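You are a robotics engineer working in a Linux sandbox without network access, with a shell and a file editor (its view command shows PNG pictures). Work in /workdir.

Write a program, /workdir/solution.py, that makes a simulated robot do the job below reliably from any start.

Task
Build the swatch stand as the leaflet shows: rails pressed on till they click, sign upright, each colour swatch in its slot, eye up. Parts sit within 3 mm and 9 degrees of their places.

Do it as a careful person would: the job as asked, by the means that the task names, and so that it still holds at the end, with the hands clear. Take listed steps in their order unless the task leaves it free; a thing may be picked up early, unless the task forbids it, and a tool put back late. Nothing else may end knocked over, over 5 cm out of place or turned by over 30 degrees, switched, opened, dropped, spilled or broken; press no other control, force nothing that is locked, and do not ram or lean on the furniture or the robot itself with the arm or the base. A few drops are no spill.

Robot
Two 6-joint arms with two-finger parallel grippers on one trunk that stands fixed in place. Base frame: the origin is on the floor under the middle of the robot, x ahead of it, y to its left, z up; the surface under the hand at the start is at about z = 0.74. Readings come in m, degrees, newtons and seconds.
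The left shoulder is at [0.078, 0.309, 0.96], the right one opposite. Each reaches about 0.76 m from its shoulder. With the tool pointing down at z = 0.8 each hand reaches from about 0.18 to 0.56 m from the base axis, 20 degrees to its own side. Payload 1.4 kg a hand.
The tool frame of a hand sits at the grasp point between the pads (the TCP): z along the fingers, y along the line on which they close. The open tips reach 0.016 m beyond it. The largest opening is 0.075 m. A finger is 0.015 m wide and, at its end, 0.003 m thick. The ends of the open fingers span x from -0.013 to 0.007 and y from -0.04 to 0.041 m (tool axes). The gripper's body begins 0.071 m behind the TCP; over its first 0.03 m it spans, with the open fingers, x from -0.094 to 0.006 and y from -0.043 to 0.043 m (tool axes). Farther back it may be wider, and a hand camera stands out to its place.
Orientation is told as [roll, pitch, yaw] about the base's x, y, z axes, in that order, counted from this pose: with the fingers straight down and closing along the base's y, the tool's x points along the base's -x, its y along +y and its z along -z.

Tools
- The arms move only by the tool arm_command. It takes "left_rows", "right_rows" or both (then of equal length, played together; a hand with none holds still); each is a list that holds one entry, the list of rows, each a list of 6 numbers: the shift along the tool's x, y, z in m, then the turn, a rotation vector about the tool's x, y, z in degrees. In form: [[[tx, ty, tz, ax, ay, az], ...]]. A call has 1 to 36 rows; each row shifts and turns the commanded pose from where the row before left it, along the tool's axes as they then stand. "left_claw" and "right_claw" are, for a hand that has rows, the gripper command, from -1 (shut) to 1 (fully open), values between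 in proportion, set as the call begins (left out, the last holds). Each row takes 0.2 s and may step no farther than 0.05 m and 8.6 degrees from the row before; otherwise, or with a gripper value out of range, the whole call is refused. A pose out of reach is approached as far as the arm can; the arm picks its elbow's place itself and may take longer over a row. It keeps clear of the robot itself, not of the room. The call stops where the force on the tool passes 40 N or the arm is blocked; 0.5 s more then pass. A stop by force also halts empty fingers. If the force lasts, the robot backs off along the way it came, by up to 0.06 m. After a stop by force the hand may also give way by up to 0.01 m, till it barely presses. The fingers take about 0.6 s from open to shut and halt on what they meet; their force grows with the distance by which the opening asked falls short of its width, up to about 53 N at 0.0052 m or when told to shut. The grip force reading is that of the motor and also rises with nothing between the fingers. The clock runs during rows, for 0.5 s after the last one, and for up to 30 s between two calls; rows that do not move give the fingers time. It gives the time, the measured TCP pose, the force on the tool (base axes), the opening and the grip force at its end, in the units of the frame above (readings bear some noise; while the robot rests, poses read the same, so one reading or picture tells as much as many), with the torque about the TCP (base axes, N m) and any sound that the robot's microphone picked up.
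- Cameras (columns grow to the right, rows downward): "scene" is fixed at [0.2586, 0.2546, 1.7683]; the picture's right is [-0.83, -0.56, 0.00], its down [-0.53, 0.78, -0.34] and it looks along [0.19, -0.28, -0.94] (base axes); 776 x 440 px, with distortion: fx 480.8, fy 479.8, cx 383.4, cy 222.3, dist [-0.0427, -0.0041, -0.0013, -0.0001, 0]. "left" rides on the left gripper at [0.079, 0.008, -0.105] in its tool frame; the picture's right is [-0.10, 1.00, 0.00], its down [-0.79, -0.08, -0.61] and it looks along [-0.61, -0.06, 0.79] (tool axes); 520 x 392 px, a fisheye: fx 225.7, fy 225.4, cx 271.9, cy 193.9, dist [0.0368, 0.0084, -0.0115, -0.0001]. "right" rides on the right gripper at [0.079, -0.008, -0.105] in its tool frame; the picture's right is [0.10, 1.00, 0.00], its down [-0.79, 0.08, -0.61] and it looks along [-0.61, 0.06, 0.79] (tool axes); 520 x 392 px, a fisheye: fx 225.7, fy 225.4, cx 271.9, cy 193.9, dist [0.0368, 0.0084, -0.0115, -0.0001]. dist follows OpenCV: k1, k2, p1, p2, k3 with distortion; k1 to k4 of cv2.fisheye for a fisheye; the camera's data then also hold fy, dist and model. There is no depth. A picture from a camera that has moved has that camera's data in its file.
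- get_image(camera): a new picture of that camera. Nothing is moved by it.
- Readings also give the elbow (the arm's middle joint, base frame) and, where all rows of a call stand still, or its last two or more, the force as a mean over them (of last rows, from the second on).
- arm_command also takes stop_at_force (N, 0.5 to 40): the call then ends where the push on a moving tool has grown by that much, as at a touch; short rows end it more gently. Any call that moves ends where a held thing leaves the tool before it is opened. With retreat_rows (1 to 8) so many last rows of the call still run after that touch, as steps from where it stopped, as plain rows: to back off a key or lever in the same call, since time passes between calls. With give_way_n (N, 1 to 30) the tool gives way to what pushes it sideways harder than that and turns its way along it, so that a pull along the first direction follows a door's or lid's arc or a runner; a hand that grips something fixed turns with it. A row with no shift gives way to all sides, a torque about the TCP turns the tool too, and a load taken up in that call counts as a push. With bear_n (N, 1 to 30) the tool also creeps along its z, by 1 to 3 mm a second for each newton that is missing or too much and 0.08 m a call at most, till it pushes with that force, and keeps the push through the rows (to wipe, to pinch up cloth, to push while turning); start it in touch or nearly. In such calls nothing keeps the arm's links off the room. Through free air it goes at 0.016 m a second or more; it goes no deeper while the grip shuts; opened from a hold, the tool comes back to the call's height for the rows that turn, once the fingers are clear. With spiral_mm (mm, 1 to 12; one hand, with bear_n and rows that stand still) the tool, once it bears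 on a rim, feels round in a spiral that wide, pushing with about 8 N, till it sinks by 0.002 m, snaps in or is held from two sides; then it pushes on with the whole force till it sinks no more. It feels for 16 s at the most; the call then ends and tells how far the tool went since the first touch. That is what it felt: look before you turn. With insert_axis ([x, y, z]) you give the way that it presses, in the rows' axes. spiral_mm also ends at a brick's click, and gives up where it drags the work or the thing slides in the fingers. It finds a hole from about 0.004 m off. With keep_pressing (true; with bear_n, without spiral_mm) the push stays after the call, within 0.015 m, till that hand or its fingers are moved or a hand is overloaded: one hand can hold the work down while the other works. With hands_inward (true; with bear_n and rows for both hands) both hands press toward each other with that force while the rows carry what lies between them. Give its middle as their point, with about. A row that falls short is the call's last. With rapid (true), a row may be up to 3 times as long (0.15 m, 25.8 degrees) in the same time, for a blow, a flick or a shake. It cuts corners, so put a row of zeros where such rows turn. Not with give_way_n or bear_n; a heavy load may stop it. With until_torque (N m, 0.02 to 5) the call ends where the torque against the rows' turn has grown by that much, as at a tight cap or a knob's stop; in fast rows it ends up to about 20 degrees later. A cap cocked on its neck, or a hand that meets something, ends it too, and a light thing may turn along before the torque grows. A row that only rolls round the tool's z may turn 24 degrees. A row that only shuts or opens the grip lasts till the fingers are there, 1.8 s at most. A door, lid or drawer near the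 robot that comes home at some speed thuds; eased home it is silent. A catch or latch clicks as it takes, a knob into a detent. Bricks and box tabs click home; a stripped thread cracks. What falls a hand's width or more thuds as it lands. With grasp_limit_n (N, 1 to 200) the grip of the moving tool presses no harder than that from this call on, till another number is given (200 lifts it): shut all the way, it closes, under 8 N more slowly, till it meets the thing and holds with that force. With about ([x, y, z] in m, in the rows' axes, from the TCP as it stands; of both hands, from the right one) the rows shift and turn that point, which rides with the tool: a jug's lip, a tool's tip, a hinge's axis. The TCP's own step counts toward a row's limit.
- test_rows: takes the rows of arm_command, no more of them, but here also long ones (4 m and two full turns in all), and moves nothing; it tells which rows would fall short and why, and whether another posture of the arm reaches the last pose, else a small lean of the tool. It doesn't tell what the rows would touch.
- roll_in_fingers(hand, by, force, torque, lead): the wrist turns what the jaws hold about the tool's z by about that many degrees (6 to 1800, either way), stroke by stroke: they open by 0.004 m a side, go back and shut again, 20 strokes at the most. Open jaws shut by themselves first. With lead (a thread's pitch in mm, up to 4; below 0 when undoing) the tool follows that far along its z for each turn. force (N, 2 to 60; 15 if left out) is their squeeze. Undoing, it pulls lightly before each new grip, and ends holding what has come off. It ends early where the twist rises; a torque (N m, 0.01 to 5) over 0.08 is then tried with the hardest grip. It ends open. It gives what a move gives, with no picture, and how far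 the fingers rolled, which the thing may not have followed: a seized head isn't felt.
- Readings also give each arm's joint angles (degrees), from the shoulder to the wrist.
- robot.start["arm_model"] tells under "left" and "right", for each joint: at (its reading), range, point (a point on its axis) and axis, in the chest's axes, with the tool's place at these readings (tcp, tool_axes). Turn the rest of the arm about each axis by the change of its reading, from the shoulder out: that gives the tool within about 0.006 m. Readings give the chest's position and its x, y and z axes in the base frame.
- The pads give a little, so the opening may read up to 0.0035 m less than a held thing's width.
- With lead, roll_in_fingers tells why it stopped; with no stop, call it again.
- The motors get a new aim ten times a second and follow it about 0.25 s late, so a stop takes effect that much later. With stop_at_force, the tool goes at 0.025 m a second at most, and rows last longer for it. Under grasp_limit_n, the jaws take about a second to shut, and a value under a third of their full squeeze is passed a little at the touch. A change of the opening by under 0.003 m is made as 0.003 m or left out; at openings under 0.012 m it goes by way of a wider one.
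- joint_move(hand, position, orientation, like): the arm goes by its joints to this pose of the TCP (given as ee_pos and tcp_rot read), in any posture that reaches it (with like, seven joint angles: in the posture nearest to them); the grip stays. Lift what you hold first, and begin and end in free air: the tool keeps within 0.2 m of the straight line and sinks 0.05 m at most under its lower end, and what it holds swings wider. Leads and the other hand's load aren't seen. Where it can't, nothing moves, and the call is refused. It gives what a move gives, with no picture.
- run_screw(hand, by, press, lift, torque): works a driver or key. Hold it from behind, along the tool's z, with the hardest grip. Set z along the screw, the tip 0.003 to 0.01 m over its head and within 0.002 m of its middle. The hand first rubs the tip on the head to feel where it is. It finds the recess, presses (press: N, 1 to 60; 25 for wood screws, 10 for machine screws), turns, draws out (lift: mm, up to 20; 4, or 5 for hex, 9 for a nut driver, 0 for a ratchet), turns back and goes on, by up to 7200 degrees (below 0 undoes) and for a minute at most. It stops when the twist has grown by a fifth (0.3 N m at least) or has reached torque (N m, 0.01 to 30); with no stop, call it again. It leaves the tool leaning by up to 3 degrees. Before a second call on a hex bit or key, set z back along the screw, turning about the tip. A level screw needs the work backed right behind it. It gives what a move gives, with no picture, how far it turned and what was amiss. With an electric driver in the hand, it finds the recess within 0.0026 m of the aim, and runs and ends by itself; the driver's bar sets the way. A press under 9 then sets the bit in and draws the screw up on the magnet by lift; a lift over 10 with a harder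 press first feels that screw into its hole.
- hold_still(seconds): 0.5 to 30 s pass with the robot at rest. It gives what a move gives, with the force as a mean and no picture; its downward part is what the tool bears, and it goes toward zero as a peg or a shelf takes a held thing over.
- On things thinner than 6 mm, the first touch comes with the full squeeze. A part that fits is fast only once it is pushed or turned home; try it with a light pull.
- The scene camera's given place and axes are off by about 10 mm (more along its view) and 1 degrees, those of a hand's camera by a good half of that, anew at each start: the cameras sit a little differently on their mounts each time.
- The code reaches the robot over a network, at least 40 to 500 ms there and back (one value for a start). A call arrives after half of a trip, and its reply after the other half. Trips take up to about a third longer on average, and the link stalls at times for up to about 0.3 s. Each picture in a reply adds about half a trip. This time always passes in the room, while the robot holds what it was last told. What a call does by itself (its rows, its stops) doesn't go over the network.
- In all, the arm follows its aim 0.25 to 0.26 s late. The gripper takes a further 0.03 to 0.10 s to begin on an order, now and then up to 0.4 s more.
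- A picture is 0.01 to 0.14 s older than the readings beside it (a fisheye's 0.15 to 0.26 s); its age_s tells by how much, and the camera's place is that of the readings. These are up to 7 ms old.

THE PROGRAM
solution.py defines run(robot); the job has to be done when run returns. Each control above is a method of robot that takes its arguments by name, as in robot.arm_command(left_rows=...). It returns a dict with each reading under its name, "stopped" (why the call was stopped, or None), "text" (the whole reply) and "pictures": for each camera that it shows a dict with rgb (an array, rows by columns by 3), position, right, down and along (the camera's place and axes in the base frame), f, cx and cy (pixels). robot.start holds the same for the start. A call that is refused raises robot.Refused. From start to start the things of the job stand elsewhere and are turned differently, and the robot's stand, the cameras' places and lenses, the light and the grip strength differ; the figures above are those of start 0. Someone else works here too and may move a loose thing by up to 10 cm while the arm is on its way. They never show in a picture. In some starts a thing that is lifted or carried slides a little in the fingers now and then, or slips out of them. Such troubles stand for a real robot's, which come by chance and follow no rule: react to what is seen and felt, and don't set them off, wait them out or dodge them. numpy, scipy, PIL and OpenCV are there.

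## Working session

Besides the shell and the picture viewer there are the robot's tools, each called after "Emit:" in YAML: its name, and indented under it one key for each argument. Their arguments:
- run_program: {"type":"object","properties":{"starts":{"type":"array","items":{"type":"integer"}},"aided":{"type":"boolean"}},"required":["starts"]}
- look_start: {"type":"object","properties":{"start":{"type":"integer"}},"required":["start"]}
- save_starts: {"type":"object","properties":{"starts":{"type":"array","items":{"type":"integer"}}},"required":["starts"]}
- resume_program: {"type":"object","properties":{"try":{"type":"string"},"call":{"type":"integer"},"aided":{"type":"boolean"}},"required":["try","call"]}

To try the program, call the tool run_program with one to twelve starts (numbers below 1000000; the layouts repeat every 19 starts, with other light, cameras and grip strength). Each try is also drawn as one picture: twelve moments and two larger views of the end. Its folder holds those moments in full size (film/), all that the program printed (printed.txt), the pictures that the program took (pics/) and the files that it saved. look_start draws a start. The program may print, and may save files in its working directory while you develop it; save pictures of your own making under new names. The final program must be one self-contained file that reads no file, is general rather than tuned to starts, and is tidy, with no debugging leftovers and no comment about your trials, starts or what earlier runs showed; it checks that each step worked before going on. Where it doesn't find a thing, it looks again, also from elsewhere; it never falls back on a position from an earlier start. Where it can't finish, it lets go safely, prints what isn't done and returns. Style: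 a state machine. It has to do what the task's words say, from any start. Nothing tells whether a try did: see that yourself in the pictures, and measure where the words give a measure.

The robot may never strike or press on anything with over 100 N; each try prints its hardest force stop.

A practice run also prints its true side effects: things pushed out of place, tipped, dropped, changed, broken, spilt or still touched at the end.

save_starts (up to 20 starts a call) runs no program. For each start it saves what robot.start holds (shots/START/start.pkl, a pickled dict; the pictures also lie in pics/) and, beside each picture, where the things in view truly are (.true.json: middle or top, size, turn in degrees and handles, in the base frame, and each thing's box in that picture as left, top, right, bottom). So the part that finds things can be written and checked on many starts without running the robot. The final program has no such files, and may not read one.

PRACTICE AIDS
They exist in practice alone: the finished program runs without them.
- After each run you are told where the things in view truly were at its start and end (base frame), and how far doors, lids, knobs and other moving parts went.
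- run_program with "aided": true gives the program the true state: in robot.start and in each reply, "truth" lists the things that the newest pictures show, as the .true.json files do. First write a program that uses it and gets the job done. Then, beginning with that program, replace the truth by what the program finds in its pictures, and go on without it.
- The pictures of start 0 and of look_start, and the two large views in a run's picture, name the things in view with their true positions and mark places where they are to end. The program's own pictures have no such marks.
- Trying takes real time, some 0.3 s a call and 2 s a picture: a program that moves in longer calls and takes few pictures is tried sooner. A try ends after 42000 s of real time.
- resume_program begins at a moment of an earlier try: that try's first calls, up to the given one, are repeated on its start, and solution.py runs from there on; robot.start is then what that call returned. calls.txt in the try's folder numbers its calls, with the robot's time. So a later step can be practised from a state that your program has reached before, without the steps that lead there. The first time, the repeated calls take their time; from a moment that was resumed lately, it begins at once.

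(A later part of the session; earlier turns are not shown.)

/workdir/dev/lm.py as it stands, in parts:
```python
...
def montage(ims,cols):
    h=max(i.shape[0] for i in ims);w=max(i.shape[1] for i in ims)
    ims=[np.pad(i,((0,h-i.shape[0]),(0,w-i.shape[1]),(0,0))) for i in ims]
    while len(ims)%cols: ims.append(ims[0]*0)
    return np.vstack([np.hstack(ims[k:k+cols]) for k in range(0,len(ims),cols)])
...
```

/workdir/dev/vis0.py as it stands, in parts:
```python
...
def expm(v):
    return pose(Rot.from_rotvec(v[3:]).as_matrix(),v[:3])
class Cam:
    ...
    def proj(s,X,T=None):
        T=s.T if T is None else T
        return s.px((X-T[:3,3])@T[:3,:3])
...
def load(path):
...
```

```bash
cd /workdir; cat dev/vis1.py; cat dev/t4.py; cat dev/t5.py; cat dev/vis0.py; cat dev/lm.py
```

```text
from vis0 import *
from lm import montage
OPP=np.array([[1/3,1/3,1/3],[1.5,-1.5,0],[.9,.9,-1.8]],np.float32)
COL=dict(table=(170,150,112),tray=(178,172,156),wood=(222,180,125),plinth=(82,82,86),steel=(170,170,170),sign=(215,215,212),
 white=(225,225,225),grey=(135,138,142),brown=(140,90,58),black=(52,52,52),green=(50,155,75),teal=(40,155,150),blue=(50,90,195),purple=(115,55,165),
 red=(205,45,45),orange=(235,115,40),yellow=(230,195,45),pink=(230,110,165))
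class Body:
    def __init__(s,name,T=None):
        s.name=name;s.T=np.eye(4) if T is None else T;s.lo=np.zeros((0,3));s.hi=np.zeros((0,3));s.col=np.zeros((0,3));s.holes=[];s.segs=[]
    def box(s,lo,hi,col,edges='tvb'):
        s.lo=np.vstack([s.lo,lo]);s.hi=np.vstack([s.hi,hi]);s.col=np.vstack([s.col,COL[col]])
        c=[(lo[0],lo[1]),(hi[0],lo[1]),(hi[0],hi[1]),(lo[0],hi[1])]
        for a,b in zip(c,c[1:]+c[:1]):
            if 't' in edges: s.segs.append(((*a,hi[2]),(*b,hi[2])))
            if 'b' in edges: s.segs.append(((*a,lo[2]),(*b,lo[2])))
            if 'v' in edges: s.segs.append(((*a,lo[2]),(*a,hi[2])))
        return s
    def hole(s,x,y,hx,hy,z,edges=True):
        s.holes.append((x,y,z,hx,hy));c=[(x-hx,y-hy,z),(x+hx,y-hy,z),(x+hx,y+hy,z),(x-hx,y+hy,z)]
        if edges: s.segs+=list(zip(c,c[1:]+c[:1]))
    def done(s,counts=None,step=.002,cut=.0015):
        P=[];D=[];W=[];s.counts=[]
        for k,(a,b) in enumerate(np.array(s.segs,float).reshape(-1,2,3)):
            L=np.linalg.norm(b-a);n=counts[k] if counts else max(1,int(round((L-2*cut)/step)));s.counts.append(n)
            P.append(a+(cut+(np.arange(n)+.5)/n*(L-2*cut))[:,None]*(b-a)/L);D+=[(b-a)/L*step]*n
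        s.P=np.vstack(P) if P else np.zeros((0,3));s.D=np.array(D).reshape(-1,3);return s
def cast(bodies,eye,D):
    """distance and flat-shaded colour along unit rays"""
    t=np.where(D[:,2]<-1e-3,(.74-eye[2])/np.minimum(D[:,2],-1e-3),9.);col=np.tile(np.array(COL['table'],float),(len(D),1));who=np.full(len(D),-1)
    for k,b in enumerate(bodies):
        R=b.T[:3,:3];o=(eye-b.T[:3,3])@R;d=D@R;d[np.abs(d)<1e-9]=1e-9;r=1/d
        A=(b.lo.min(0)-o)*r;B=(b.hi.max(0)-o)*r
        t1=np.maximum(A,B).min(1);ix=np.nonzero((np.minimum(A,B).max(1)<np.minimum(t1,t))&(t1>0))[0]
        if not len(ix): continue
        A=(b.lo-o)*r[ix,None];B=(b.hi-o)*r[ix,None];N=np.minimum(A,B);t0=N.max(2);t0[(t0>np.maximum(A,B).min(2))|(t0<0)]=99
        j=t0.argmin(1);a=np.arange(len(ix));tt=t0[a,j];hit=tt<t[ix];ax=N[a,j].argmax(1)[hit];ix=ix[hit];j=j[hit];tt=tt[hit]
        up=-np.sign(d[ix,ax])*R[2,ax];c=b.col[j]*(.66+.34*up)[:,None]
        if b.holes:
            h=np.array(b.holes);X=o+d[ix]*tt[:,None];E=np.abs(X[:,None]-h[:,:3])
            c[((E[...,0]<h[:,3])&(E[...,1]<h[:,4])&(E[...,2]<1e-6)).any(1)]*=.35
        t[ix]=tt;col[ix]=c;who[ix]=k
    return t,col,who
class View(Cam):
    def __init__(s,p,mask=None):
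        Cam.__init__(s,p);s.mask=mask;s.bl={}
        s.F=s.im@OPP.T*(150/np.percentile(s.im[:170,130:410].mean(2),70))
    def blur(s,sig):
        if sig not in s.bl: s.bl[sig]=cv2.GaussianBlur(s.F,(0,0),sig) if sig>0 else s.F
        return s.bl[sig]
    def rays(s,uv):
        m=(uv-s.c)/s.f;r=np.linalg.norm(m,axis=-1)+1e-12;t=r.copy();k=s.k
        for _ in range(4): t2=t*t;t=r/(1+t2*(k[0]+t2*(k[1]+t2*(k[2]+t2*k[3]))))
        return np.concatenate([m*(np.sin(t)/r)[...,None],np.cos(t)[...,None]],-1)
    def free(s,uv):
        H,W=s.mask.shape;q=np.clip(uv,0,[W-1,H-1]).round().astype(int)
        return ~s.mask[q[...,1],q[...,0]]
class Marks:
    """visible edge samples of some bodies with the colour step expected across each"""
    def __init__(s,v,T,use,world,gap=2.5,clean=1.6,far=.6):
        X=np.vstack([b.P@b.T[:3,:3].T+b.T[:3,3] for b in use]);D=np.vstack([b.D@b.T[:3,:3].T for b in use])
        own=np.concatenate([np.full(len(b.P),k) for k,b in enumerate(use)]);idx=np.arange(len(X));eye=T[:3,3]
        uv=v.proj(X,T);t=v.proj(X+D,T)-uv;L=np.linalg.norm(t,axis=1)+1e-9;dist=np.linalg.norm(X-eye,axis=1)
        c=np.floor(np.cumsum(np.minimum(L/gap,1))+1e-6);ok=np.r_[True,c[1:]>c[:-1]]&v.free(uv)&(dist<far)&(L>.25)
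        X,uv,t,own,dist,idx=X[ok],uv[ok],t[ok]/L[ok,None],own[ok],dist[ok],idx[ok]
        ok=cast(world,eye,(X-eye)/dist[:,None])[0]>dist-.0012
        X,uv,t,own,idx=X[ok],uv[ok],t[ok],own[ok],idx[ok];n=np.stack([t[:,1],-t[:,0]],1)
        off=np.array([-clean,-.25,.25,clean]);R=v.rays(uv[:,None]+off[:,None]*n[:,None]).reshape(-1,3)@T[:3,:3].T
        col=cast(world,eye,R)[1].reshape(-1,4,3)@OPP.T
        step=col[:,2]-col[:,1];m=np.linalg.norm(step,axis=1)
        ok=(m>14)&(np.linalg.norm(col[:,0]-col[:,1],axis=1)+np.linalg.norm(col[:,3]-col[:,2],axis=1)<.45*m)
        s.X,s.uv,s.t,s.n,s.own,s.idx,s.m=X[ok],uv[ok],t[ok],n[ok],own[ok],idx[ok],m[ok];s.u=(step[ok]/m[ok,None]).astype(np.float32)
    def agree(s,v,uv,sig,ix=slice(None)):
        F=v.blur(sig);h=1+.8*sig;n=s.n[ix]*h
        d=samp(F,uv+n)-samp(F,uv-n);a=(d*s.u[ix]).sum(-1);nd=np.sqrt((d*d).sum(-1))
        return np.clip(a/(.3*s.m[ix]+8),-.3,1)*(a/(nd+1e-3))**2
    def find(s,v,uv,rad):
        q=np.arange(-rad-1.5,rad+1.51,.5)
        G=uv[:,None,None]+q[:,None,None]*s.n[:,None,None]+np.array([-1.,0,1])[:,None]*s.t[:,None,None]
        pr=samp(v.F,G).mean(2);d=pr[:,4:]-pr[:,:-4];q=q[2:-2];a=np.einsum('nkc,nc->nk',d,s.u);nd=np.linalg.norm(d,axis=2)
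        good=np.clip(a/(.3*s.m[:,None]+8),0,1.3)*(a/(nd+1e-3))**2
        sc=good[:,1:-1]*(a[:,1:-1]>=a[:,:-2])*(a[:,1:-1]>a[:,2:])*np.exp(-.5*(q[1:-1]/rad)**2)
        k=sc.argmax(1)+1;i=np.arange(len(k));l,c,r=a[i,k-1],a[i,k],a[i,k+1]
        return q[k]+np.clip(.25*(l-r)/np.minimum(l-2*c+r,-1e-6),-.5,.5),np.minimum(good[i,k],1)*(sc.max(1)>0)
def camjac(v,T,X):
    uv=v.proj(X,T);return np.stack([(v.proj(X,T@expm(e*1e-5))-uv)/1e-5 for e in np.eye(6)],-1)
RNG=np.random.default_rng(0)
def solve(mk,v,uv,J,z,rads):
    Jn=np.einsum('nc,ncd->nd',mk.n,J)
    for rad in rads:
        d,w=mk.find(v,uv+J@z,rad);tg=Jn@z+d;sg=max(rad/4,.3)
        for it in range(3):
            r=tg-Jn@z;W=w/(1+(r/(sg*(2 if it==0 else 1)))**2)/(4*sg*sg)
            z=np.linalg.solve(Jn.T@(Jn*W[:,None])+np.eye(len(z)),Jn.T@(W*tg))
    return z
def fitcam(v,T,use,world,sp=.008,sr=.03,wide=True):
    S=np.r_[[sp]*3,[sr]*3]
    if wide:
        mk=Marks(v,T,use,world,gap=5);J=camjac(v,T,mk.X)*S
        ix=RNG.permutation(len(mk.X))[:250];Z=RNG.normal(size=(2500,6))*1.1
        sc=mk.agree(v,mk.uv[ix]+np.einsum('ncd,md->mnc',J[ix],Z),2,ix).mean(1)
        best=[]
        for k in np.argsort(-sc)[:10]:
            z=solve(mk,v,mk.uv,J,Z[k],(6,4,3,2));best.append((mk.agree(v,mk.uv+J@z,0).mean(),z))
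        T=T@expm(max(best,key=lambda b:b[0])[1]*S)
    for rads in((4,3,2),(2,1.5,1.5)):
        mk=Marks(v,T,use,world);J=camjac(v,T,mk.X)*S;z=solve(mk,v,mk.uv,J,np.zeros(6),rads);T=T@expm(z*S)
    uv=v.proj(mk.X,T);d,w=mk.find(v,uv,1.5)
    return T,mk.agree(v,uv,0).mean(),np.median(np.abs(d[w>.3])),len(d)
def loadv(path):
    from cal0 import masks
    L=pickle.load(open(path,'rb'));C=load(path);M=masks(C);out={}
    for i,c in C.items():
        if c.name=='scene': continue
        m=M[c.name].copy();m[:3]=m[-3:]=True;m[:,:3]=m[:,-3:]=True
        v=View(L[i][2]['pictures'][c.name],m);v.name,v.r,v.tool=c.name,c.r,c.tool;out[i]=v
    return out
def draw(v,T,use,world,sc=2):
    mk=Marks(v,T,use,world);a=mk.agree(v,mk.uv,0)
    im=cv2.resize(v.rgb[:,:,::-1],None,fx=sc,fy=sc,interpolation=cv2.INTER_CUBIC)
    for p,q in zip(mk.uv,a): cv2.circle(im,tuple(((p+.5)*sc*16-8).astype(int)),12,(0,255,0) if q>.4 else (0,0,255),-1,cv2.LINE_AA,4)
    return im
from vis1 import *
import time
C=loadv('../runs/004_start15/log.pkl')
G=dict(px=.496,py=.007,pyaw=38.66,ph=.012,rl=.095,ry0=.068,ry1=.0865,sl=.0867,sy=.077,sw=.0028,tx=.0875,tl=.005,tw=.002,tz=.021,ty=-.014,tp=.048,
 x0=.3925,x1=.6475,yh=.135,rim=.012,rw=.003,stl=.105,stw=.007,sth=.016,gl=.1,gw=.008,gh=.017,pit=.04,sll=.016,slw=.0028,hx=.0875,hl=.006,hw=.0026,rlen=.099,rwid=.011,swl=.015,swt=.002,swh=.054,h1=.016,h2=.032,h3=.048,pl=.105,pw=.092,rh=.027)
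def model(g):
    p=Body('plinth',pose(rz(g['pyaw']),[g['px'],g['py'],.74]))
    p.box([-g['pl'],-g['pw'],0],[g['pl'],g['pw'],g['ph']],'plinth','tb').box([-g['rl'],g['ry0'],g['ph']],[g['rl'],g['ry1'],g['rh']],'plinth','tv');p.hole(0,g['sy'],g['sl'],g['sw'],g['rh'])
    for sx in(-1,1):
        for k in(-1,0,1):
            x=sx*g['tx'];y=g['ty']+k*g['tp'];p.box([x-g['tl'],y-g['tw'],g['ph']],[x+g['tl'],y+g['tw'],g['tz']],'steel','t')
    out=[p]
    for y,rails,cols in((.305,[(.555,g['h1']),(.615,g['h3'])],'grey blue purple yellow teal orange'),(-.305,[(.555,g['h2'])],'red brown green black white pink')):
        t=Body('tray',pose(np.eye(3),[0,y,.74]));w=g['rw'];x0,x1,yh,rim=g['x0'],g['x1'],g['yh'],g['rim'];out.append(t)
        t.box([x0,-yh,0],[x1,yh,.004],'tray','b')
        for lo,hi in(([x0,-yh],[x0+w,yh]),([x1-w,-yh],[x1,yh]),([x0,-yh],[x1,-yh+w]),([x0,yh-w],[x1,yh])): t.box([*lo,.004],[*hi,rim],'tray','tb')
        cols=cols.split()
        for x in(.435,.495):
            t.box([x-g['stw'],-g['stl'],.004],[x+g['stw'],g['stl'],g['sth']],'tray')
            for k in(-1,0,1):
                t.hole(x,k*.07,.003,.016,g['sth'],False)
                t.box([x-g['swt'],k*.07-g['swl'],.004],[x+g['swt'],k*.07+g['swl'],g['swh']],cols.pop(0),'')
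                for sx in(-1,1):
                    t.segs.append(((x+sx*g['swt'],k*.07-.01,g['swh']),(x+sx*g['swt'],k*.07+.01,g['swh'])))
                    for sy in(-1,1): t.segs.append(((x+sx*g['swt'],k*.07+sy*g['swl'],.018),(x+sx*g['swt'],k*.07+sy*g['swl'],.049)))
        for x,h in rails:
            r=Body('rail',pose(rz(90),[x,y,.744]));out.append(r)
            r.box([-g['rlen'],-g['rwid'],0],[g['rlen'],g['rwid'],h],'wood')
            for k in(-1.5,-.5,.5,1.5): r.hole(k*g['pit'],0,g['sll'],g['slw'],h)
            for k in(-1,1): r.hole(k*g['hx'],0,g['hl'],g['hw'],h)
        if y<0:
            t.box([.62-g['gw'],-g['gl'],.004],[.62+g['gw'],g['gl'],g['gh']],'tray').box([.618,-.085,.004],[.622,.085,.132],'sign','tv')
    return out
def build(g,like=None): return [b.done(like[k].counts if like else None) for k,b in enumerate(model(g))]
def wp(W): return np.vstack([b.P@b.T[:3,:3].T+b.T[:3,3] for b in W])
if __name__=='__main__':
  ids=[i for i in C if i>=86 and i not in(108,138,140,158)]
  W=build(G);TT={};t0=time.time()
  for i in ids:
    c=C[i];TT[i],q,e,n=fitcam(c,c.T,W,W);print(i,round(q,2),round(e,2),n,end='; ')
  print(time.time()-t0)
  keys=list(G)
  for rad in(4,3,3,2,2,1.5,1.5,1.5):
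    W=build(G);P=wp(W);dP=[]
    for k in keys:
        g=dict(G);g[k]+=1e-5;dP.append((wp(build(g,W))-P)/1e-5)
    nk=len(keys);H=np.zeros((nk+6*len(ids),)*2);b=np.zeros(len(H));res=[]
    for j,i in enumerate(ids):
        c=C[i];T=TT[i];mk=Marks(c,T,W,W,far=.33);d,w=mk.find(c,mk.uv,rad);res+=list(np.abs(d[w>.3]));w=w/(1+(d/(rad/4))**2)
        J=np.hstack([np.array([((c.proj(mk.X+q[mk.idx]*1e-5,T)-mk.uv)*mk.n).sum(1)/1e-5 for q in dP]).T,np.einsum('nc,ncd->nd',mk.n,camjac(c,T,mk.X))])
        ix=np.r_[np.arange(nk),nk+6*j+np.arange(6)]
        H[np.ix_(ix,ix)]+=J.T@(J*w[:,None]);b[ix]+=J.T@(w*d)
    x=np.linalg.solve(H+np.diag([1e-2 if k=='pyaw' else 1e4 for k in keys]+[10]*(6*len(ids))),b)
    for k,v in zip(keys,x): G[k]+=v
    for j,i in enumerate(ids): TT[i]=TT[i]@expm(x[nk+6*j:nk+6*j+6])
    print(rad,np.median(res))
  print({k:round(float(v*1000),2) for k,v in G.items()})
  W=build(G)
  for i in C:
    c=C[i];TT[i],q,e,n=fitcam(c,c.T,W,W);print(i,round(q,2),round(e,2),n,end='; ')
  pickle.dump((G,TT),open('cal15.pkl','wb'))
  cv2.imwrite('../v/a.png',montage([draw(C[i],TT[i],W,W)[:560,120:1000] for i in(102,118,146,166)],2))
from vis1 import *
from scipy.optimize import least_squares
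C=loadv('../runs/004_start15/log.pkl');G,TT=pickle.load(open('cal15.pkl','rb'))
def logm(T): return np.r_[T[:3,3],Rot.from_matrix(T[:3,:3]).as_rotvec()]
def axes(h,c):
    z=np.array([0,0,1.]);A=rz(c[0]);p0=np.array([.06,.3*SIDE[h],.96]);p1=p0+A@[.02,0,0];p2=p1+A@ry(c[1])@z*UP;p3=p2+A@ry(c[1]+c[2]-FOFF)@z*FORE;p4=p3+A@ry(c[1]+c[2]+c[3])@z*LINK
    B=A@ry(c[1]+c[2]+c[3]-180)
    return np.array([p0,p1,p2,p3,p4,p4]),np.array([z,A[:,1],A[:,1],A[:,1],B[:,0],B@rx(c[4])@z])
for h in SIDE:
    ids=[i for i in C if C[i].name==h]
    Mn=np.mean([inv(C[i].tool)@C[i].T for i in ids],0);U,_,V=np.linalg.svd(Mn[:3,:3]);Mn[:3,:3]=U@V
    def pred(x,i):
        c=ik(h,C[i].tool)[0];p,a=axes(h,c);com=C[i].tool[:3,3]-C[i].tool[:3,2]*.13
        tq=np.einsum('ij,ij->i',a,np.cross(com-p,[0,0,-1]))
        return expm(x[18:24])@fk(h,c+np.degrees(x[:6]+x[12:18]*tq))@Mn@expm(x[6:12])
    def res(x):
        out=[]
        for i in ids:
            P=pred(x,i);tip=inv(Mn)@[0,0,.03,1]
            out.append(np.r_[(TT[i]@tip-P@tip)[:3]*1000,np.degrees(Rot.from_matrix(TT[i][:3,:3]@P[:3,:3].T).as_rotvec())])
        return np.array(out)
    w=np.array([.3 if i<86 else 1 for i in ids])[:,None]
    pr=np.r_[[.03]*6,[.005]*3,[.01]*3,[.05]*6,[.005]*3,[.002,.002,.01]]
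    r=least_squares(lambda x:np.r_[(res(x)*[1,1,1,4,4,4]*w).ravel(),x/pr],np.zeros(24),x_scale=pr,loss='soft_l1')
    x=r.x;print(h,'off',np.degrees(x[:6]),'mount',x[6:9]*1000,np.degrees(x[9:12]),'sag',np.degrees(x[12:18]),'base',x[18:21]*1000,np.degrees(x[21:]))
    for i,e in zip(ids,res(x)): print(i,ik(h,C[i].tool)[0].round(),e,(inv(C[i].tool@Mn)@C[i].T)[:3,3]*1000)
from kin import *
import cv2,pickle
np.set_printoptions(precision=2,suppress=True,linewidth=170)
def expm(v):
    return pose(Rot.from_rotvec(v[3:]).as_matrix(),v[:3])
class Cam:
    def __init__(s,p):
        s.rgb=p['rgb'];s.f=np.array([p['f'],p['fy']]);s.c=np.array([p['cx'],p['cy']]);s.k=np.array(p['dist']);s.fish=p['model']=='fisheye'
        U,_,V=np.linalg.svd(np.array([p['right'],p['down'],p['along']]).T)
        s.T=pose(U@V,p['position']);s.im=s.rgb.astype(np.float32)
    def px(s,X):
        k=s.k
        if s.fish:
            r=np.hypot(X[...,0],X[...,1])+1e-12;t=np.minimum(np.arctan2(r,X[...,2]),1.55);t2=t*t
            return X[...,:2]*(t*(1+t2*(k[0]+t2*(k[1]+t2*(k[2]+t2*k[3]))))/r)[...,None]*s.f+s.c
        x=X[...,0]/X[...,2];y=X[...,1]/X[...,2];r=np.minimum(x*x+y*y,2);d=1+r*(k[0]+r*(k[1]+r*k[4]))
        return np.stack([x*d+2*k[2]*x*y+k[3]*(r+2*x*x),y*d+k[2]*(r+2*y*y)+2*k[3]*x*y],-1)*s.f+s.c
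    def proj(s,X,T=None):
        T=s.T if T is None else T
        return s.px((X-T[:3,3])@T[:3,:3])
def samp(im,uv):
    sh=uv.shape[:-1];m=uv.reshape(-1,2).astype(np.float32);n=len(m);w=1024
    m=np.pad(m,((0,(-n)%w),(0,0))).reshape(-1,w,2)
    o=cv2.remap(im,m,None,cv2.INTER_LINEAR,borderMode=cv2.BORDER_REPLICATE)
    return o.reshape(-1,*im.shape[2:])[:n].reshape(*sh,*im.shape[2:])
def plane(cam,T,O,u,v,w,h,res):
    a,b=np.meshgrid((np.arange(int(w/res))+.5)*res-w/2,(np.arange(int(h/res))+.5)*res-h/2)
    X=np.array(O)+a[...,None]*np.array(u)-b[...,None]*np.array(v)
    return cv2.remap(cam.rgb,cam.proj(X,T).astype(np.float32),None,cv2.INTER_CUBIC)
def load(path):
    L=pickle.load(open(path,'rb'));out={};r=None
    for i,(n,kw,x) in enumerate(L):
        if 'time_s' in x:r=x
        if n=='get_image':
            c=Cam(x['pictures'][kw['camera']]);c.name=kw['camera'];c.r=r;c.i=i;out[i]=c
            if c.name!='scene': c.tool=pose(rmat(r[c.name+'_tcp_rot']),r[c.name+'_ee_pos'])
    return out
import sys,cv2,numpy as np,pickle
# usage: lm.py out log scale cols gamma idx...  (pictures of a log, hand pictures turned by 180 degrees)
def montage(ims,cols):
    h=max(i.shape[0] for i in ims);w=max(i.shape[1] for i in ims)
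    ims=[np.pad(i,((0,h-i.shape[0]),(0,w-i.shape[1]),(0,0))) for i in ims]
    while len(ims)%cols: ims.append(ims[0]*0)
    return np.vstack([np.hstack(ims[k:k+cols]) for k in range(0,len(ims),cols)])
if __name__=='__main__':
    out,log,sc,cols,g=sys.argv[1],pickle.load(open(sys.argv[2],'rb')),float(sys.argv[3]),int(sys.argv[4]),float(sys.argv[5])
    ims=[]
    for i in sys.argv[6:]:
        im=list(log[int(i)][2]['pictures'].values())[0]['rgb'][:,:,::-1]
        if im.shape[1]==520: im=im[::-1,::-1][80:]
        im=cv2.resize(((im/255.)**g*255).astype(np.uint8),None,fx=sc,fy=sc,interpolation=cv2.INTER_CUBIC)
        cv2.putText(im,i,(5,18),0,0.6,(0,255,255),2);ims.append(im)
    cv2.imwrite(out,montage(ims,cols))
```

View /workdir/start0/pics/000_scene.png

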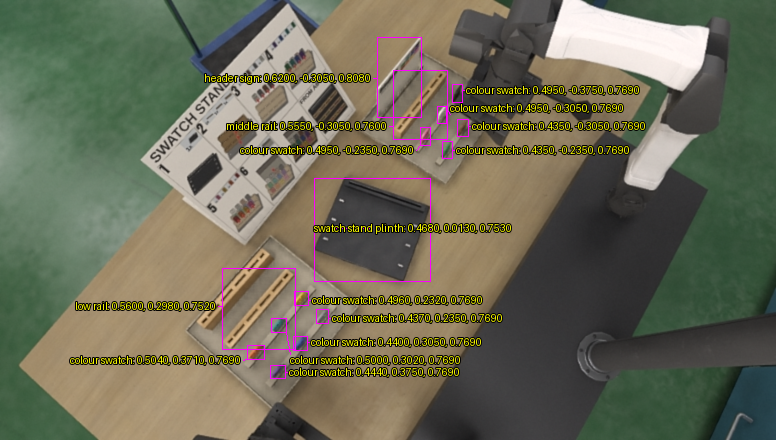

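```bash
cd /workdir; python3 dev/lm.py v/a.png runs/005_start1/log.pkl 1.0 3 0.8 2 6 8 10 4 28 30 32; python3 dev/lm.py v/b.png runs/005_start1/log.pkl 1.0 3 0.7 14 16 18 20 22 24 36 38 40 42 44 46
```

```text
(no output)
```

View /workdir/v/a.png

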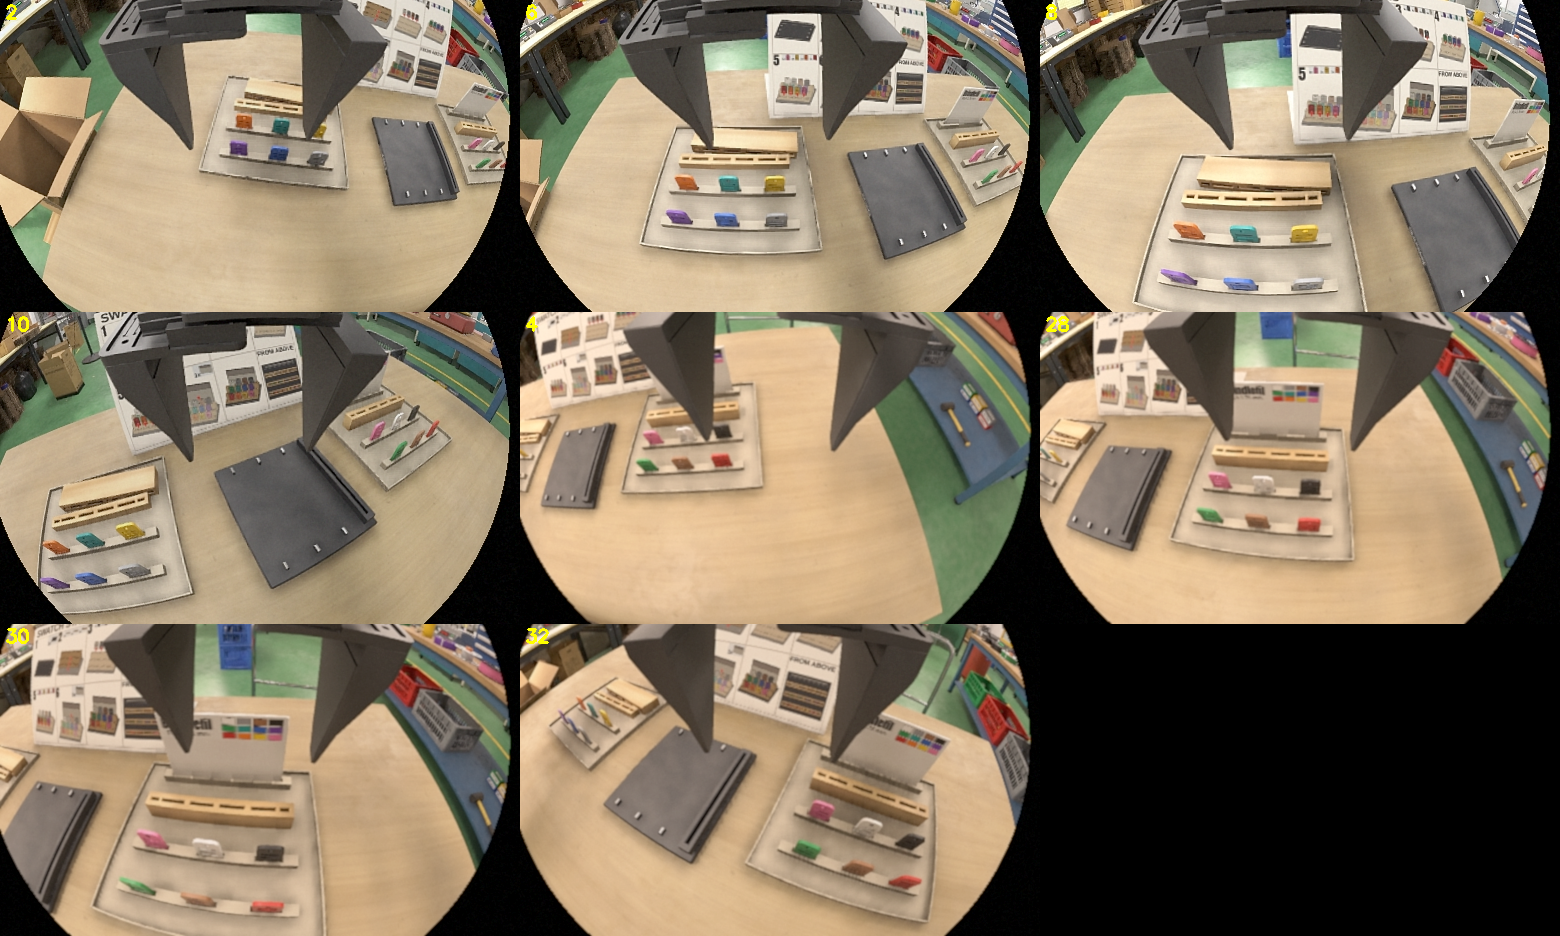

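View /workdir/v/b.png

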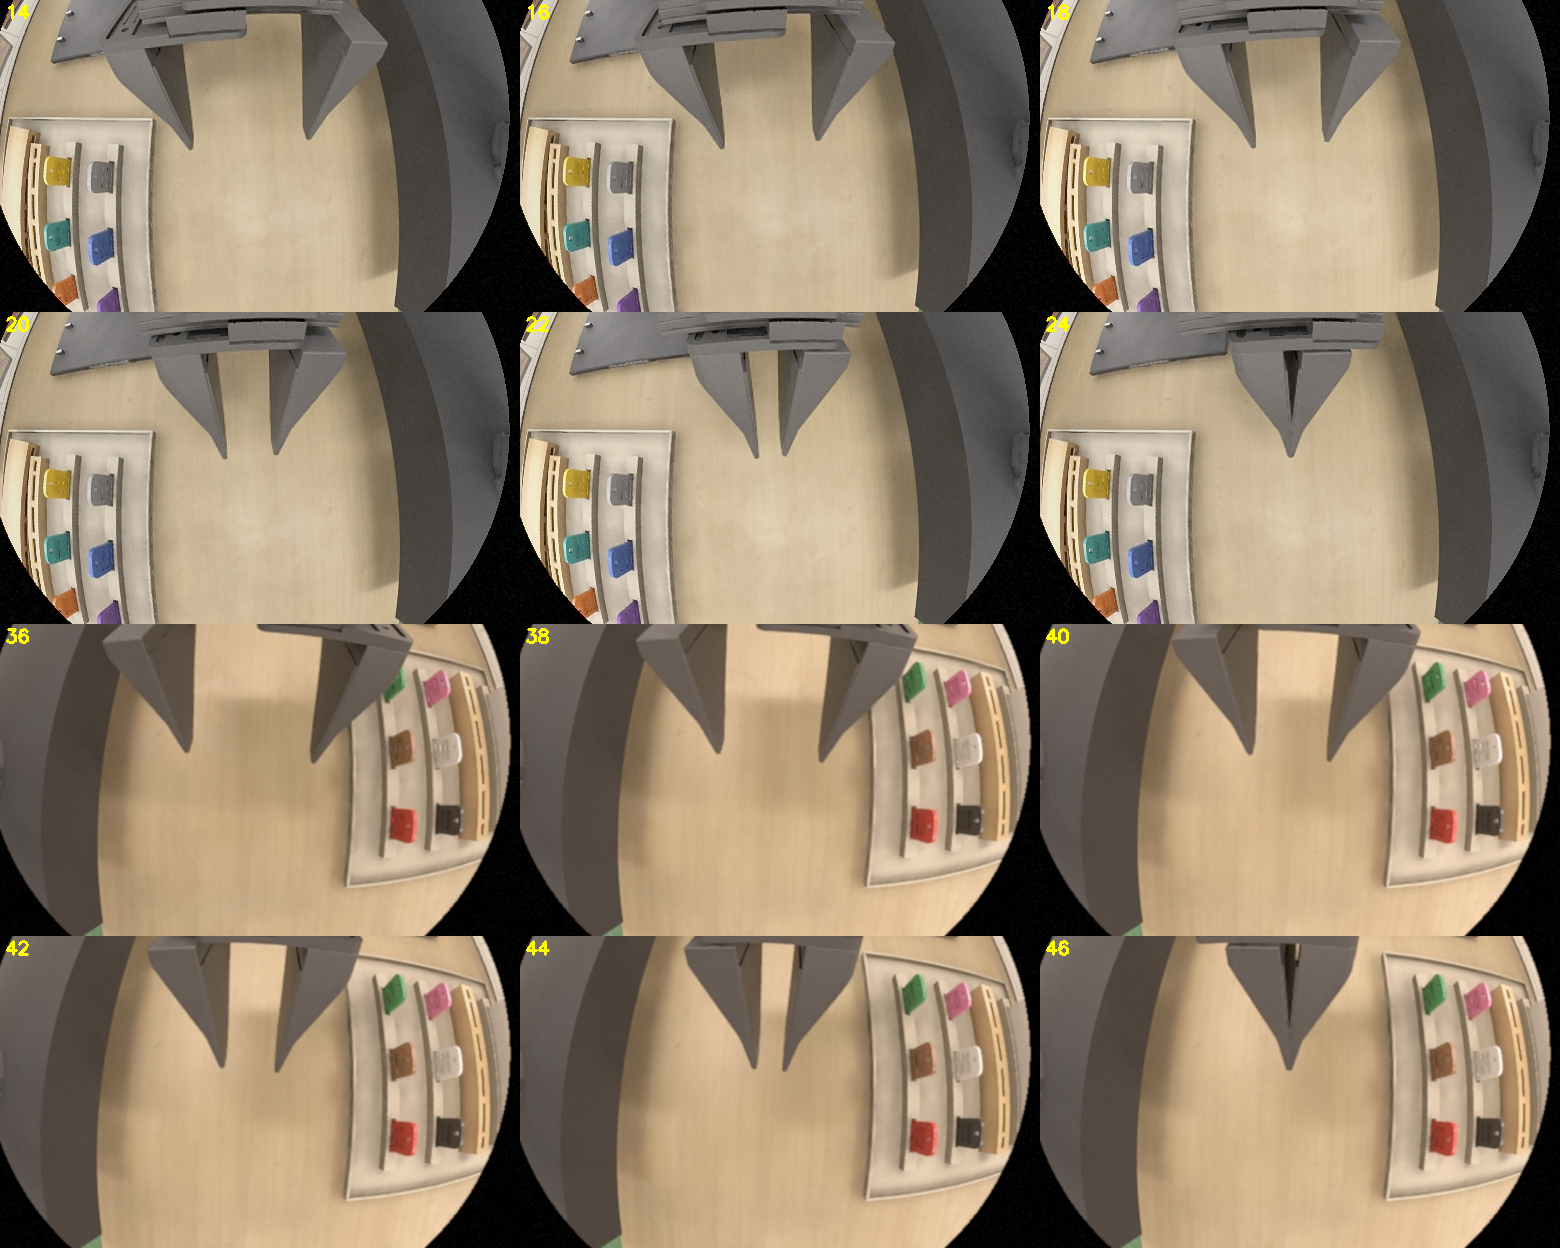

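```bash
cd /workdir; cat > dev/z.py <<'E'
import sys,cv2,numpy as np,pickle
# z.py out log scale gamma x0 y0 x1 y1 cols idx...  (unrotated crops with a pixel grid)
from lm import montage
out,log,sc,g=sys.argv[1],pickle.load(open(sys.argv[2],'rb')),float(sys.argv[3]),float(sys.argv[4]);x0,y0,x1,y1,cols=map(int,sys.argv[5:10]);ims=[]
for i in sys.argv[10:]:
    im=list(log[int(i)][2]['pictures'].values())[0]['rgb'][y0:y1,x0:x1,::-1]
    im=cv2.resize(((im/255.)**g*255).astype(np.uint8),None,fx=sc,fy=sc,interpolation=cv2.INTER_CUBIC)
    for x in range((x0//20+1)*20,x1,20): cv2.putText(im,str(x),(int((x-x0+.5)*sc)-12,12),0,.4,(0,0,255),1);cv2.line(im,(int((x-x0+.5)*sc),14),(int((x-x0+.5)*sc),20),(0,0,255))
    for y in range((y0//20+1)*20,y1,20): cv2.putText(im,str(y),(8,int((y-y0+.5)*sc)+4),0,.4,(0,0,255),1);cv2.line(im,(0,int((y-y0+.5)*sc)),(6,int((y-y0+.5)*sc)),(0,0,255))
    ims.append(im)
cv2.imwrite(out,montage(ims,cols))
E
python3 dev/z.py v/a.png runs/005_start1/log.pkl 4.5 0.7 110 145 440 392 1 14
```

```text
(no output)
```

View /workdir/v/a.png

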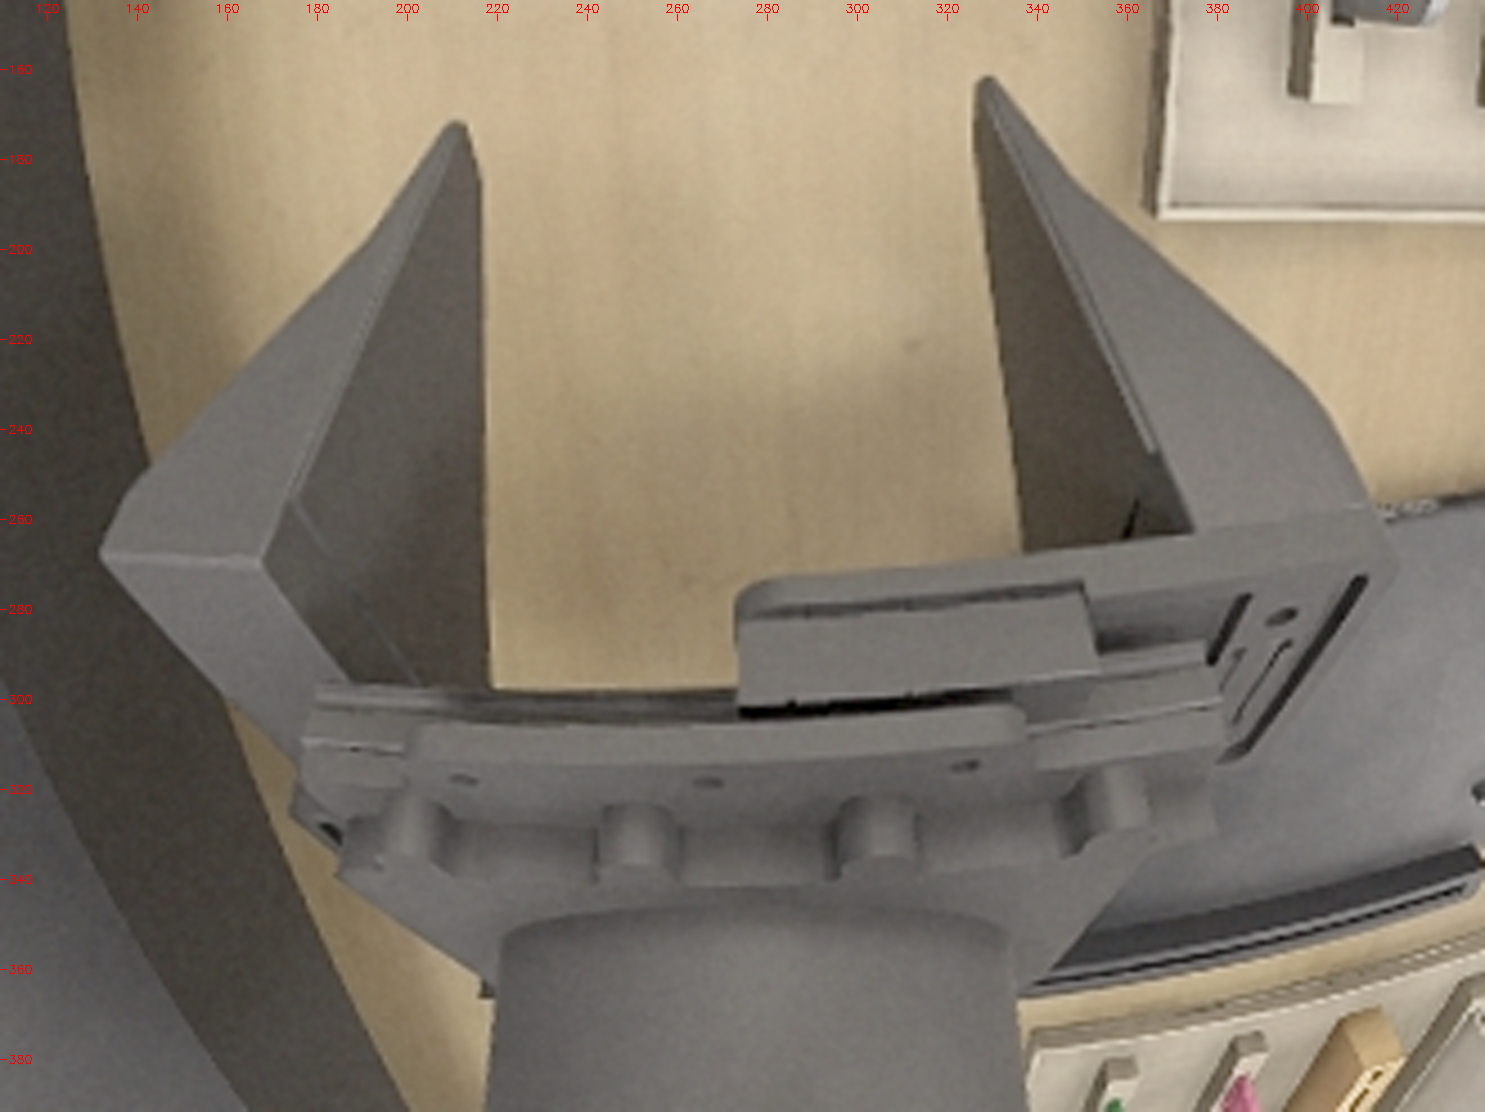

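```bash
cd /workdir; python3 dev/z.py v/a.png runs/005_start1/log.pkl 3.5 0.7 160 145 385 300 2 18 20 22 24; cat > dev/t6.py <<'E'
import json,glob,numpy as np
for s in range(19):
    seen={}
    for f in sorted(glob.glob(f'../shots/{s}/pics/*.true.json')):
        d=json.load(open(f));d=d if isinstance(d,list) else d.get('things',d)
        for t in d:
            if 'swatch' not in t['name'] or 'plinth' in t['name']: seen[t['name']]=t
    if s==0: print(seen)
    print(s,' | '.join(f"{k[:8]} {np.round(v.get('middle',v.get('top')),3).tolist()} {v.get('turn',v.get('turn_deg'))}" for k,v in sorted(seen.items())))
E
cd dev; python3 t6.py
```

```text
{'swatch stand plinth': {'name': 'swatch stand plinth', 'centre': [0.468, 0.013, 0.753], 'size': [0.21, 0.184, 0.027], 'yaw': -165.0, 'tilt': 0, 'foot_top_z': [0.74, 0.767], 'box': [314, 178, 430, 281]}, 'header sign': {'name': 'header sign', 'centre': [0.62, -0.305, 0.808], 'size': [0.17, 0.004, 0.128], 'yaw': -90.0, 'tilt': 0, 'foot_top_z': [0.744, 0.872], 'box': [377, 37, 421, 117]}, 'low rail': {'name': 'low rail', 'centre': [0.56, 0.298, 0.752], 'size': [0.198, 0.022, 0.016], 'yaw': -93.0, 'tilt': 0, 'foot_top_z': [0.744, 0.76], 'box': [222, 268, 295, 349]}, 'middle rail': {'name': 'middle rail', 'centre': [0.555, -0.305, 0.76], 'size': [0.198, 0.022, 0.032], 'yaw': -90.0, 'tilt': 0, 'foot_top_z': [0.744, 0.776], 'box': [393, 70, 447, 139]}}Traceback (most recent call last):
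  File "/workdir/dev/t6.py", line 9, in <module>
    print(s,' | '.join(f"{k[:8]} {np.round(v.get('middle',v.get('top')),3).tolist()} {v.get('turn',v.get('turn_deg'))}" for k,v in sorted(seen.items())))
            ~~~~~~~~~~^^^^^^^^^^^^^^^^^^^^^^^^^^^^^^^^^^^^^^^^^^^^^^^^^^^^^^^^^^^^^^^^^^^^^^^^^^^^^^^^^^^^^^^^^^^^^^^^^^^^^^^^^^^^^^^^^^^^^^^^^^^^^^^^^^
  File "/workdir/dev/t6.py", line 9, in <genexpr>
    print(s,' | '.join(f"{k[:8]} {np.round(v.get('middle',v.get('top')),3).tolist()} {v.get('turn',v.get('turn_deg'))}" for k,v in sorted(seen.items())))
                                  ~~~~~~~~^^^^^^^^^^^^^^^^^^^^^^^^^^^^^^^^
    return _wrapfunc(a, 'round', decimals=decimals, out=out)
    return _wrapit(obj, method, *args, **kwds)
    result = getattr(arr, method)(*args, **kwds)
TypeError: unsupported operand type(s) for *: 'NoneType' and 'float'
```

View /workdir/v/a.png

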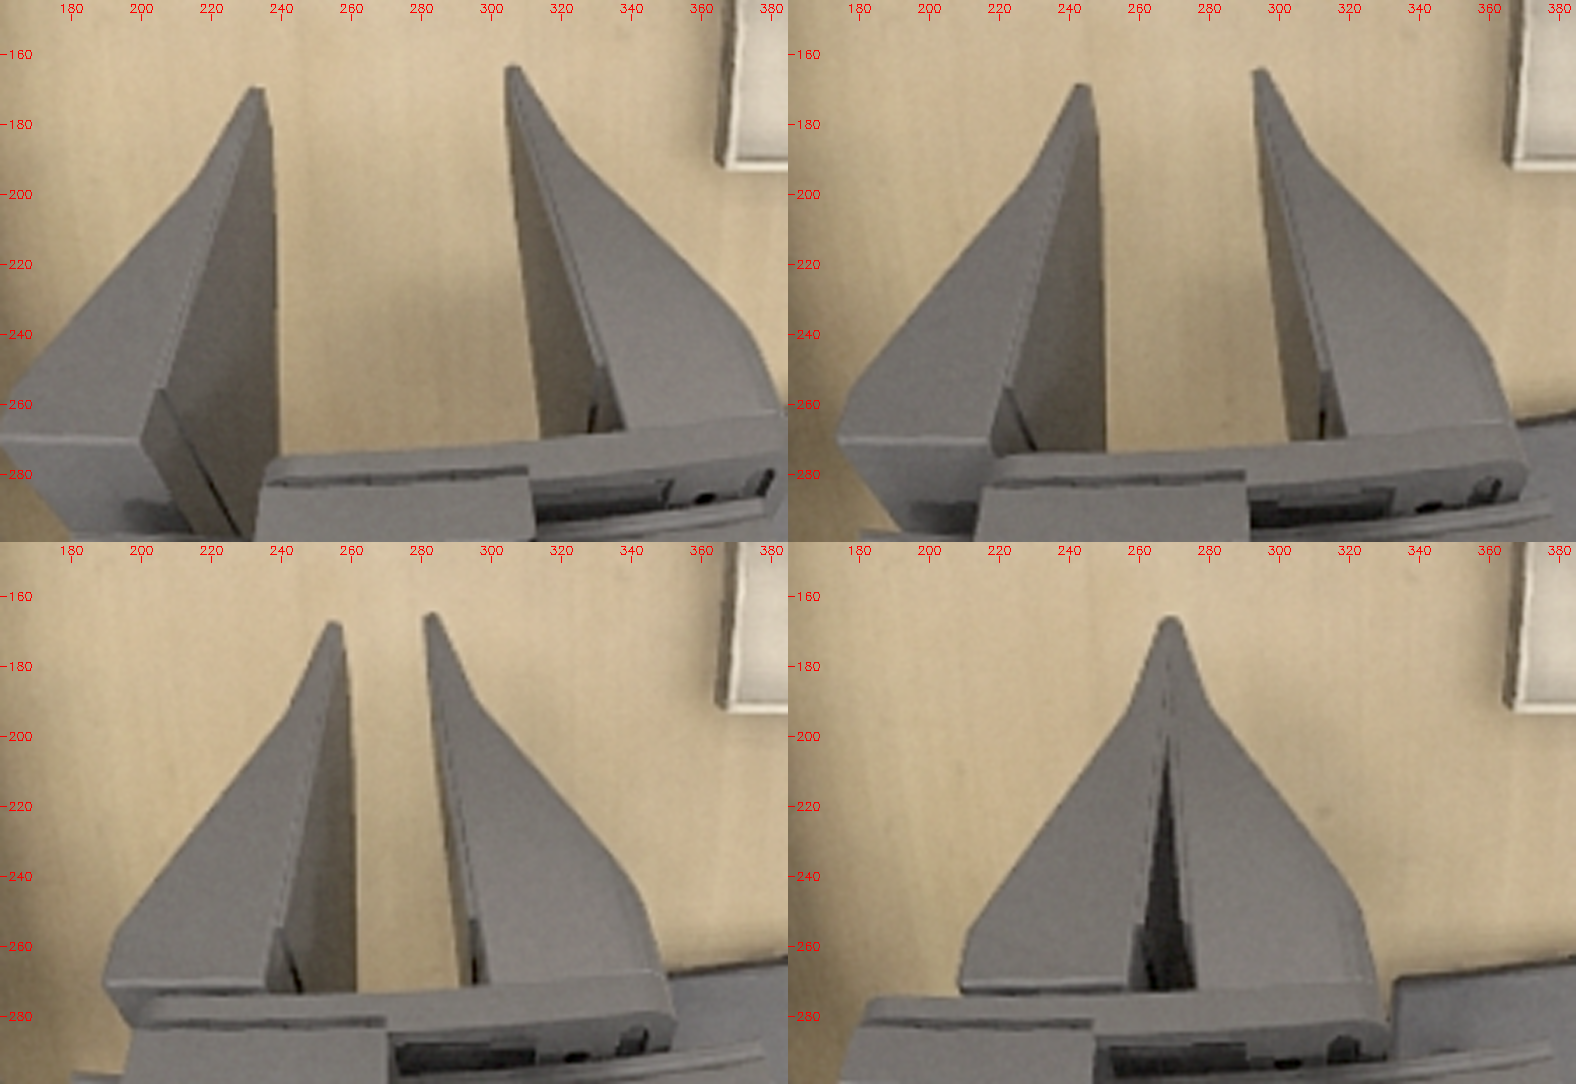

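```bash
cd /workdir/dev; cat > t6.py <<'E'
import json,glob,numpy as np
for s in range(19):
    seen={}
    for f in sorted(glob.glob(f'../shots/{s}/pics/*.true.json')):
        d=json.load(open(f));d=d if isinstance(d,list) else d.get('things',d)
        for t in d:
            if 'swatch' not in t['name'] or 'plinth' in t['name']: seen[t['name']]=t
    print(s,' | '.join(f"{k[:3]} {v['centre'][0]:.3f},{v['centre'][1]:.3f} {v['yaw']:.0f}{' LY' if v['tilt']>20 else ''}" for k,v in sorted(seen.items())))
E
python3 t6.py
cat > t7.py <<'E'
from vis0 import *
from scipy.optimize import least_squares
MN={'left':np.array([[-.0956,-.7874,-.609,.0785],[.9954,-.0759,-.0582,.0074],[-.0004,-.6118,.791,-.1055],[0,0,0,1]]),'right':np.array([[.0993,-.7866,-.6095,.0791],[.9951,.0783,.0612,-.0082],[-.0004,-.6125,.7905,-.1038],[0,0,0,1]])}
if __name__=='__main__':
  C=load('../runs/005_start1/log.pkl');c=C[14];M=MN['left']
  for i in (14,18,22,24): print(C[i].r['left_opening'])
  def tri(obs):
    r=least_squares(lambda X:np.concatenate([c.proj(np.array([X[0],s*(X[1]+o/2),X[2]]),M@expm(np.array([X[3],0,0,0,0,0])))-uv for s,o,uv in obs]),[0,0,0,0]);return r.x*1000,np.abs(r.fun).max()
  print('tip',tri([(1,.075,(329,162)),(-1,.075,(211,172)),(1,.015,(283,165)),(-1,.015,(255,167))]))
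  print('knee',tri([(1,.075,(350,187)),(-1,.075,(190,199)),(1,0,(280,192)),(-1,0,(257,193))]))
  print('sh',tri([(1,.075,(399,229)),(1,0,(322,247)),(-1,0,(212,255))]))
  print('base',tri([(1,.075,(413,257)),(-1,.075,(132,267)),(1,0,(328,267)),(-1,0,(209,272))]))
  print('basein',tri([(1,.075,(375,262)),(-1,.075,(168,269)),(1,0,(276,271)),(-1,0,(257,272))]))
  print('rear',tri([(1,.075,(336,258)),(-1,.075,(218.5,268)),(1,.03,(301,260)),(-1,.03,(250,264))]))
E
python3 t7.py
```

```text
0 hea 0.620,-0.305 -90 | low 0.560,0.298 -93 | mid 0.555,-0.305 -90 | swa 0.468,0.013 -165
1 hea 0.621,-0.255 -91 | low 0.563,0.349 -93 | mid 0.556,-0.253 -91 | swa 0.467,0.039 -179
2 hea 0.620,-0.255 -90 | low 0.555,0.355 -90 | mid 0.555,-0.255 -90 | swa 0.478,0.052 -177
3 hea 0.620,-0.255 -90 | low 0.513,0.376 90 | mid 0.555,-0.255 -90 | swa 0.523,0.069 37
4 hea 0.670,-0.205 -90 | low 0.623,0.383 -90 | mid 0.615,-0.215 77 LY | swa 0.569,0.092 69
5 hea 0.620,-0.255 -90 | low 0.563,0.363 -89 | mid 0.555,-0.255 -90 | swa 0.537,0.028 101
6 hea 0.627,-0.267 -93 | low 0.555,0.355 -90 | mid 0.562,-0.263 -93 | swa 0.466,0.036 -174
7 hea 0.670,-0.255 -90 | low 0.609,0.339 -87 | mid 0.605,-0.255 -90 | swa 0.542,0.029 -104
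8 hea 0.670,-0.255 -90 | low 0.608,0.337 -93 | mid 0.578,-0.245 88 LY | swa 0.547,0.051 -179
9 hea 0.670,-0.355 -90 | low 0.605,0.230 99 | mid 0.605,-0.355 -90 | swa 0.545,-0.062 -175
10 hea 0.620,-0.255 -90 | low 0.555,0.355 -90 | mid 0.555,-0.255 -90 | swa 0.488,0.060 24
11 hea 0.620,-0.255 -90 | low 0.563,0.358 83 | mid 0.532,-0.276 -94 LY | swa 0.470,0.087 171
12 hea 0.670,-0.355 -90 | low 0.605,0.255 -90 | mid 0.613,-0.364 73 LY | swa 0.521,-0.056 -30
13 hea 0.625,-0.217 -93 | low 0.555,0.405 -90 | mid 0.560,-0.214 -93 | swa 0.501,0.082 151
14 hea 0.620,-0.355 -90 | low 0.565,0.252 -92 | mid 0.555,-0.355 -90 | swa 0.487,-0.071 -14
15 hea 0.620,-0.305 -90 | low 0.555,0.305 -90 | mid 0.555,-0.305 -90 | swa 0.496,0.007 39
16 hea 0.670,-0.255 -90 | low 0.615,0.352 -87 | mid 0.605,-0.255 -90 | swa 0.562,0.046 -132
17 hea 0.620,-0.305 -90 | low 0.562,0.295 -91 | mid 0.524,-0.301 92 LY | swa 0.454,0.006 -80
18 hea 0.620,-0.305 -90 | low 0.561,0.283 -91 | mid 0.546,-0.331 -88 LY | swa 0.496,-0.018 -104
0.075
0.045
0.015
0.0
tip (array([ 4.27,  1.59, 20.17,  1.56]), np.float64(0.43620039722728166))
knee (array([  7.4 ,   6.02, -12.13,   1.3 ]), np.float64(0.6730380439715873))
sh (array([  0.89,  24.5 , -43.81,   2.76]), np.float64(6.584762999817372))
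base (array([  4.24,  23.46, -57.55,   1.92]), np.float64(2.559012285198719))
basein (array([  6.88,   3.54, -59.17,   1.33]), np.float64(2.4049793339846133))
rear (array([-44.87,   1.8 , -19.99,   1.77]), np.float64(2.673216693341999))
```

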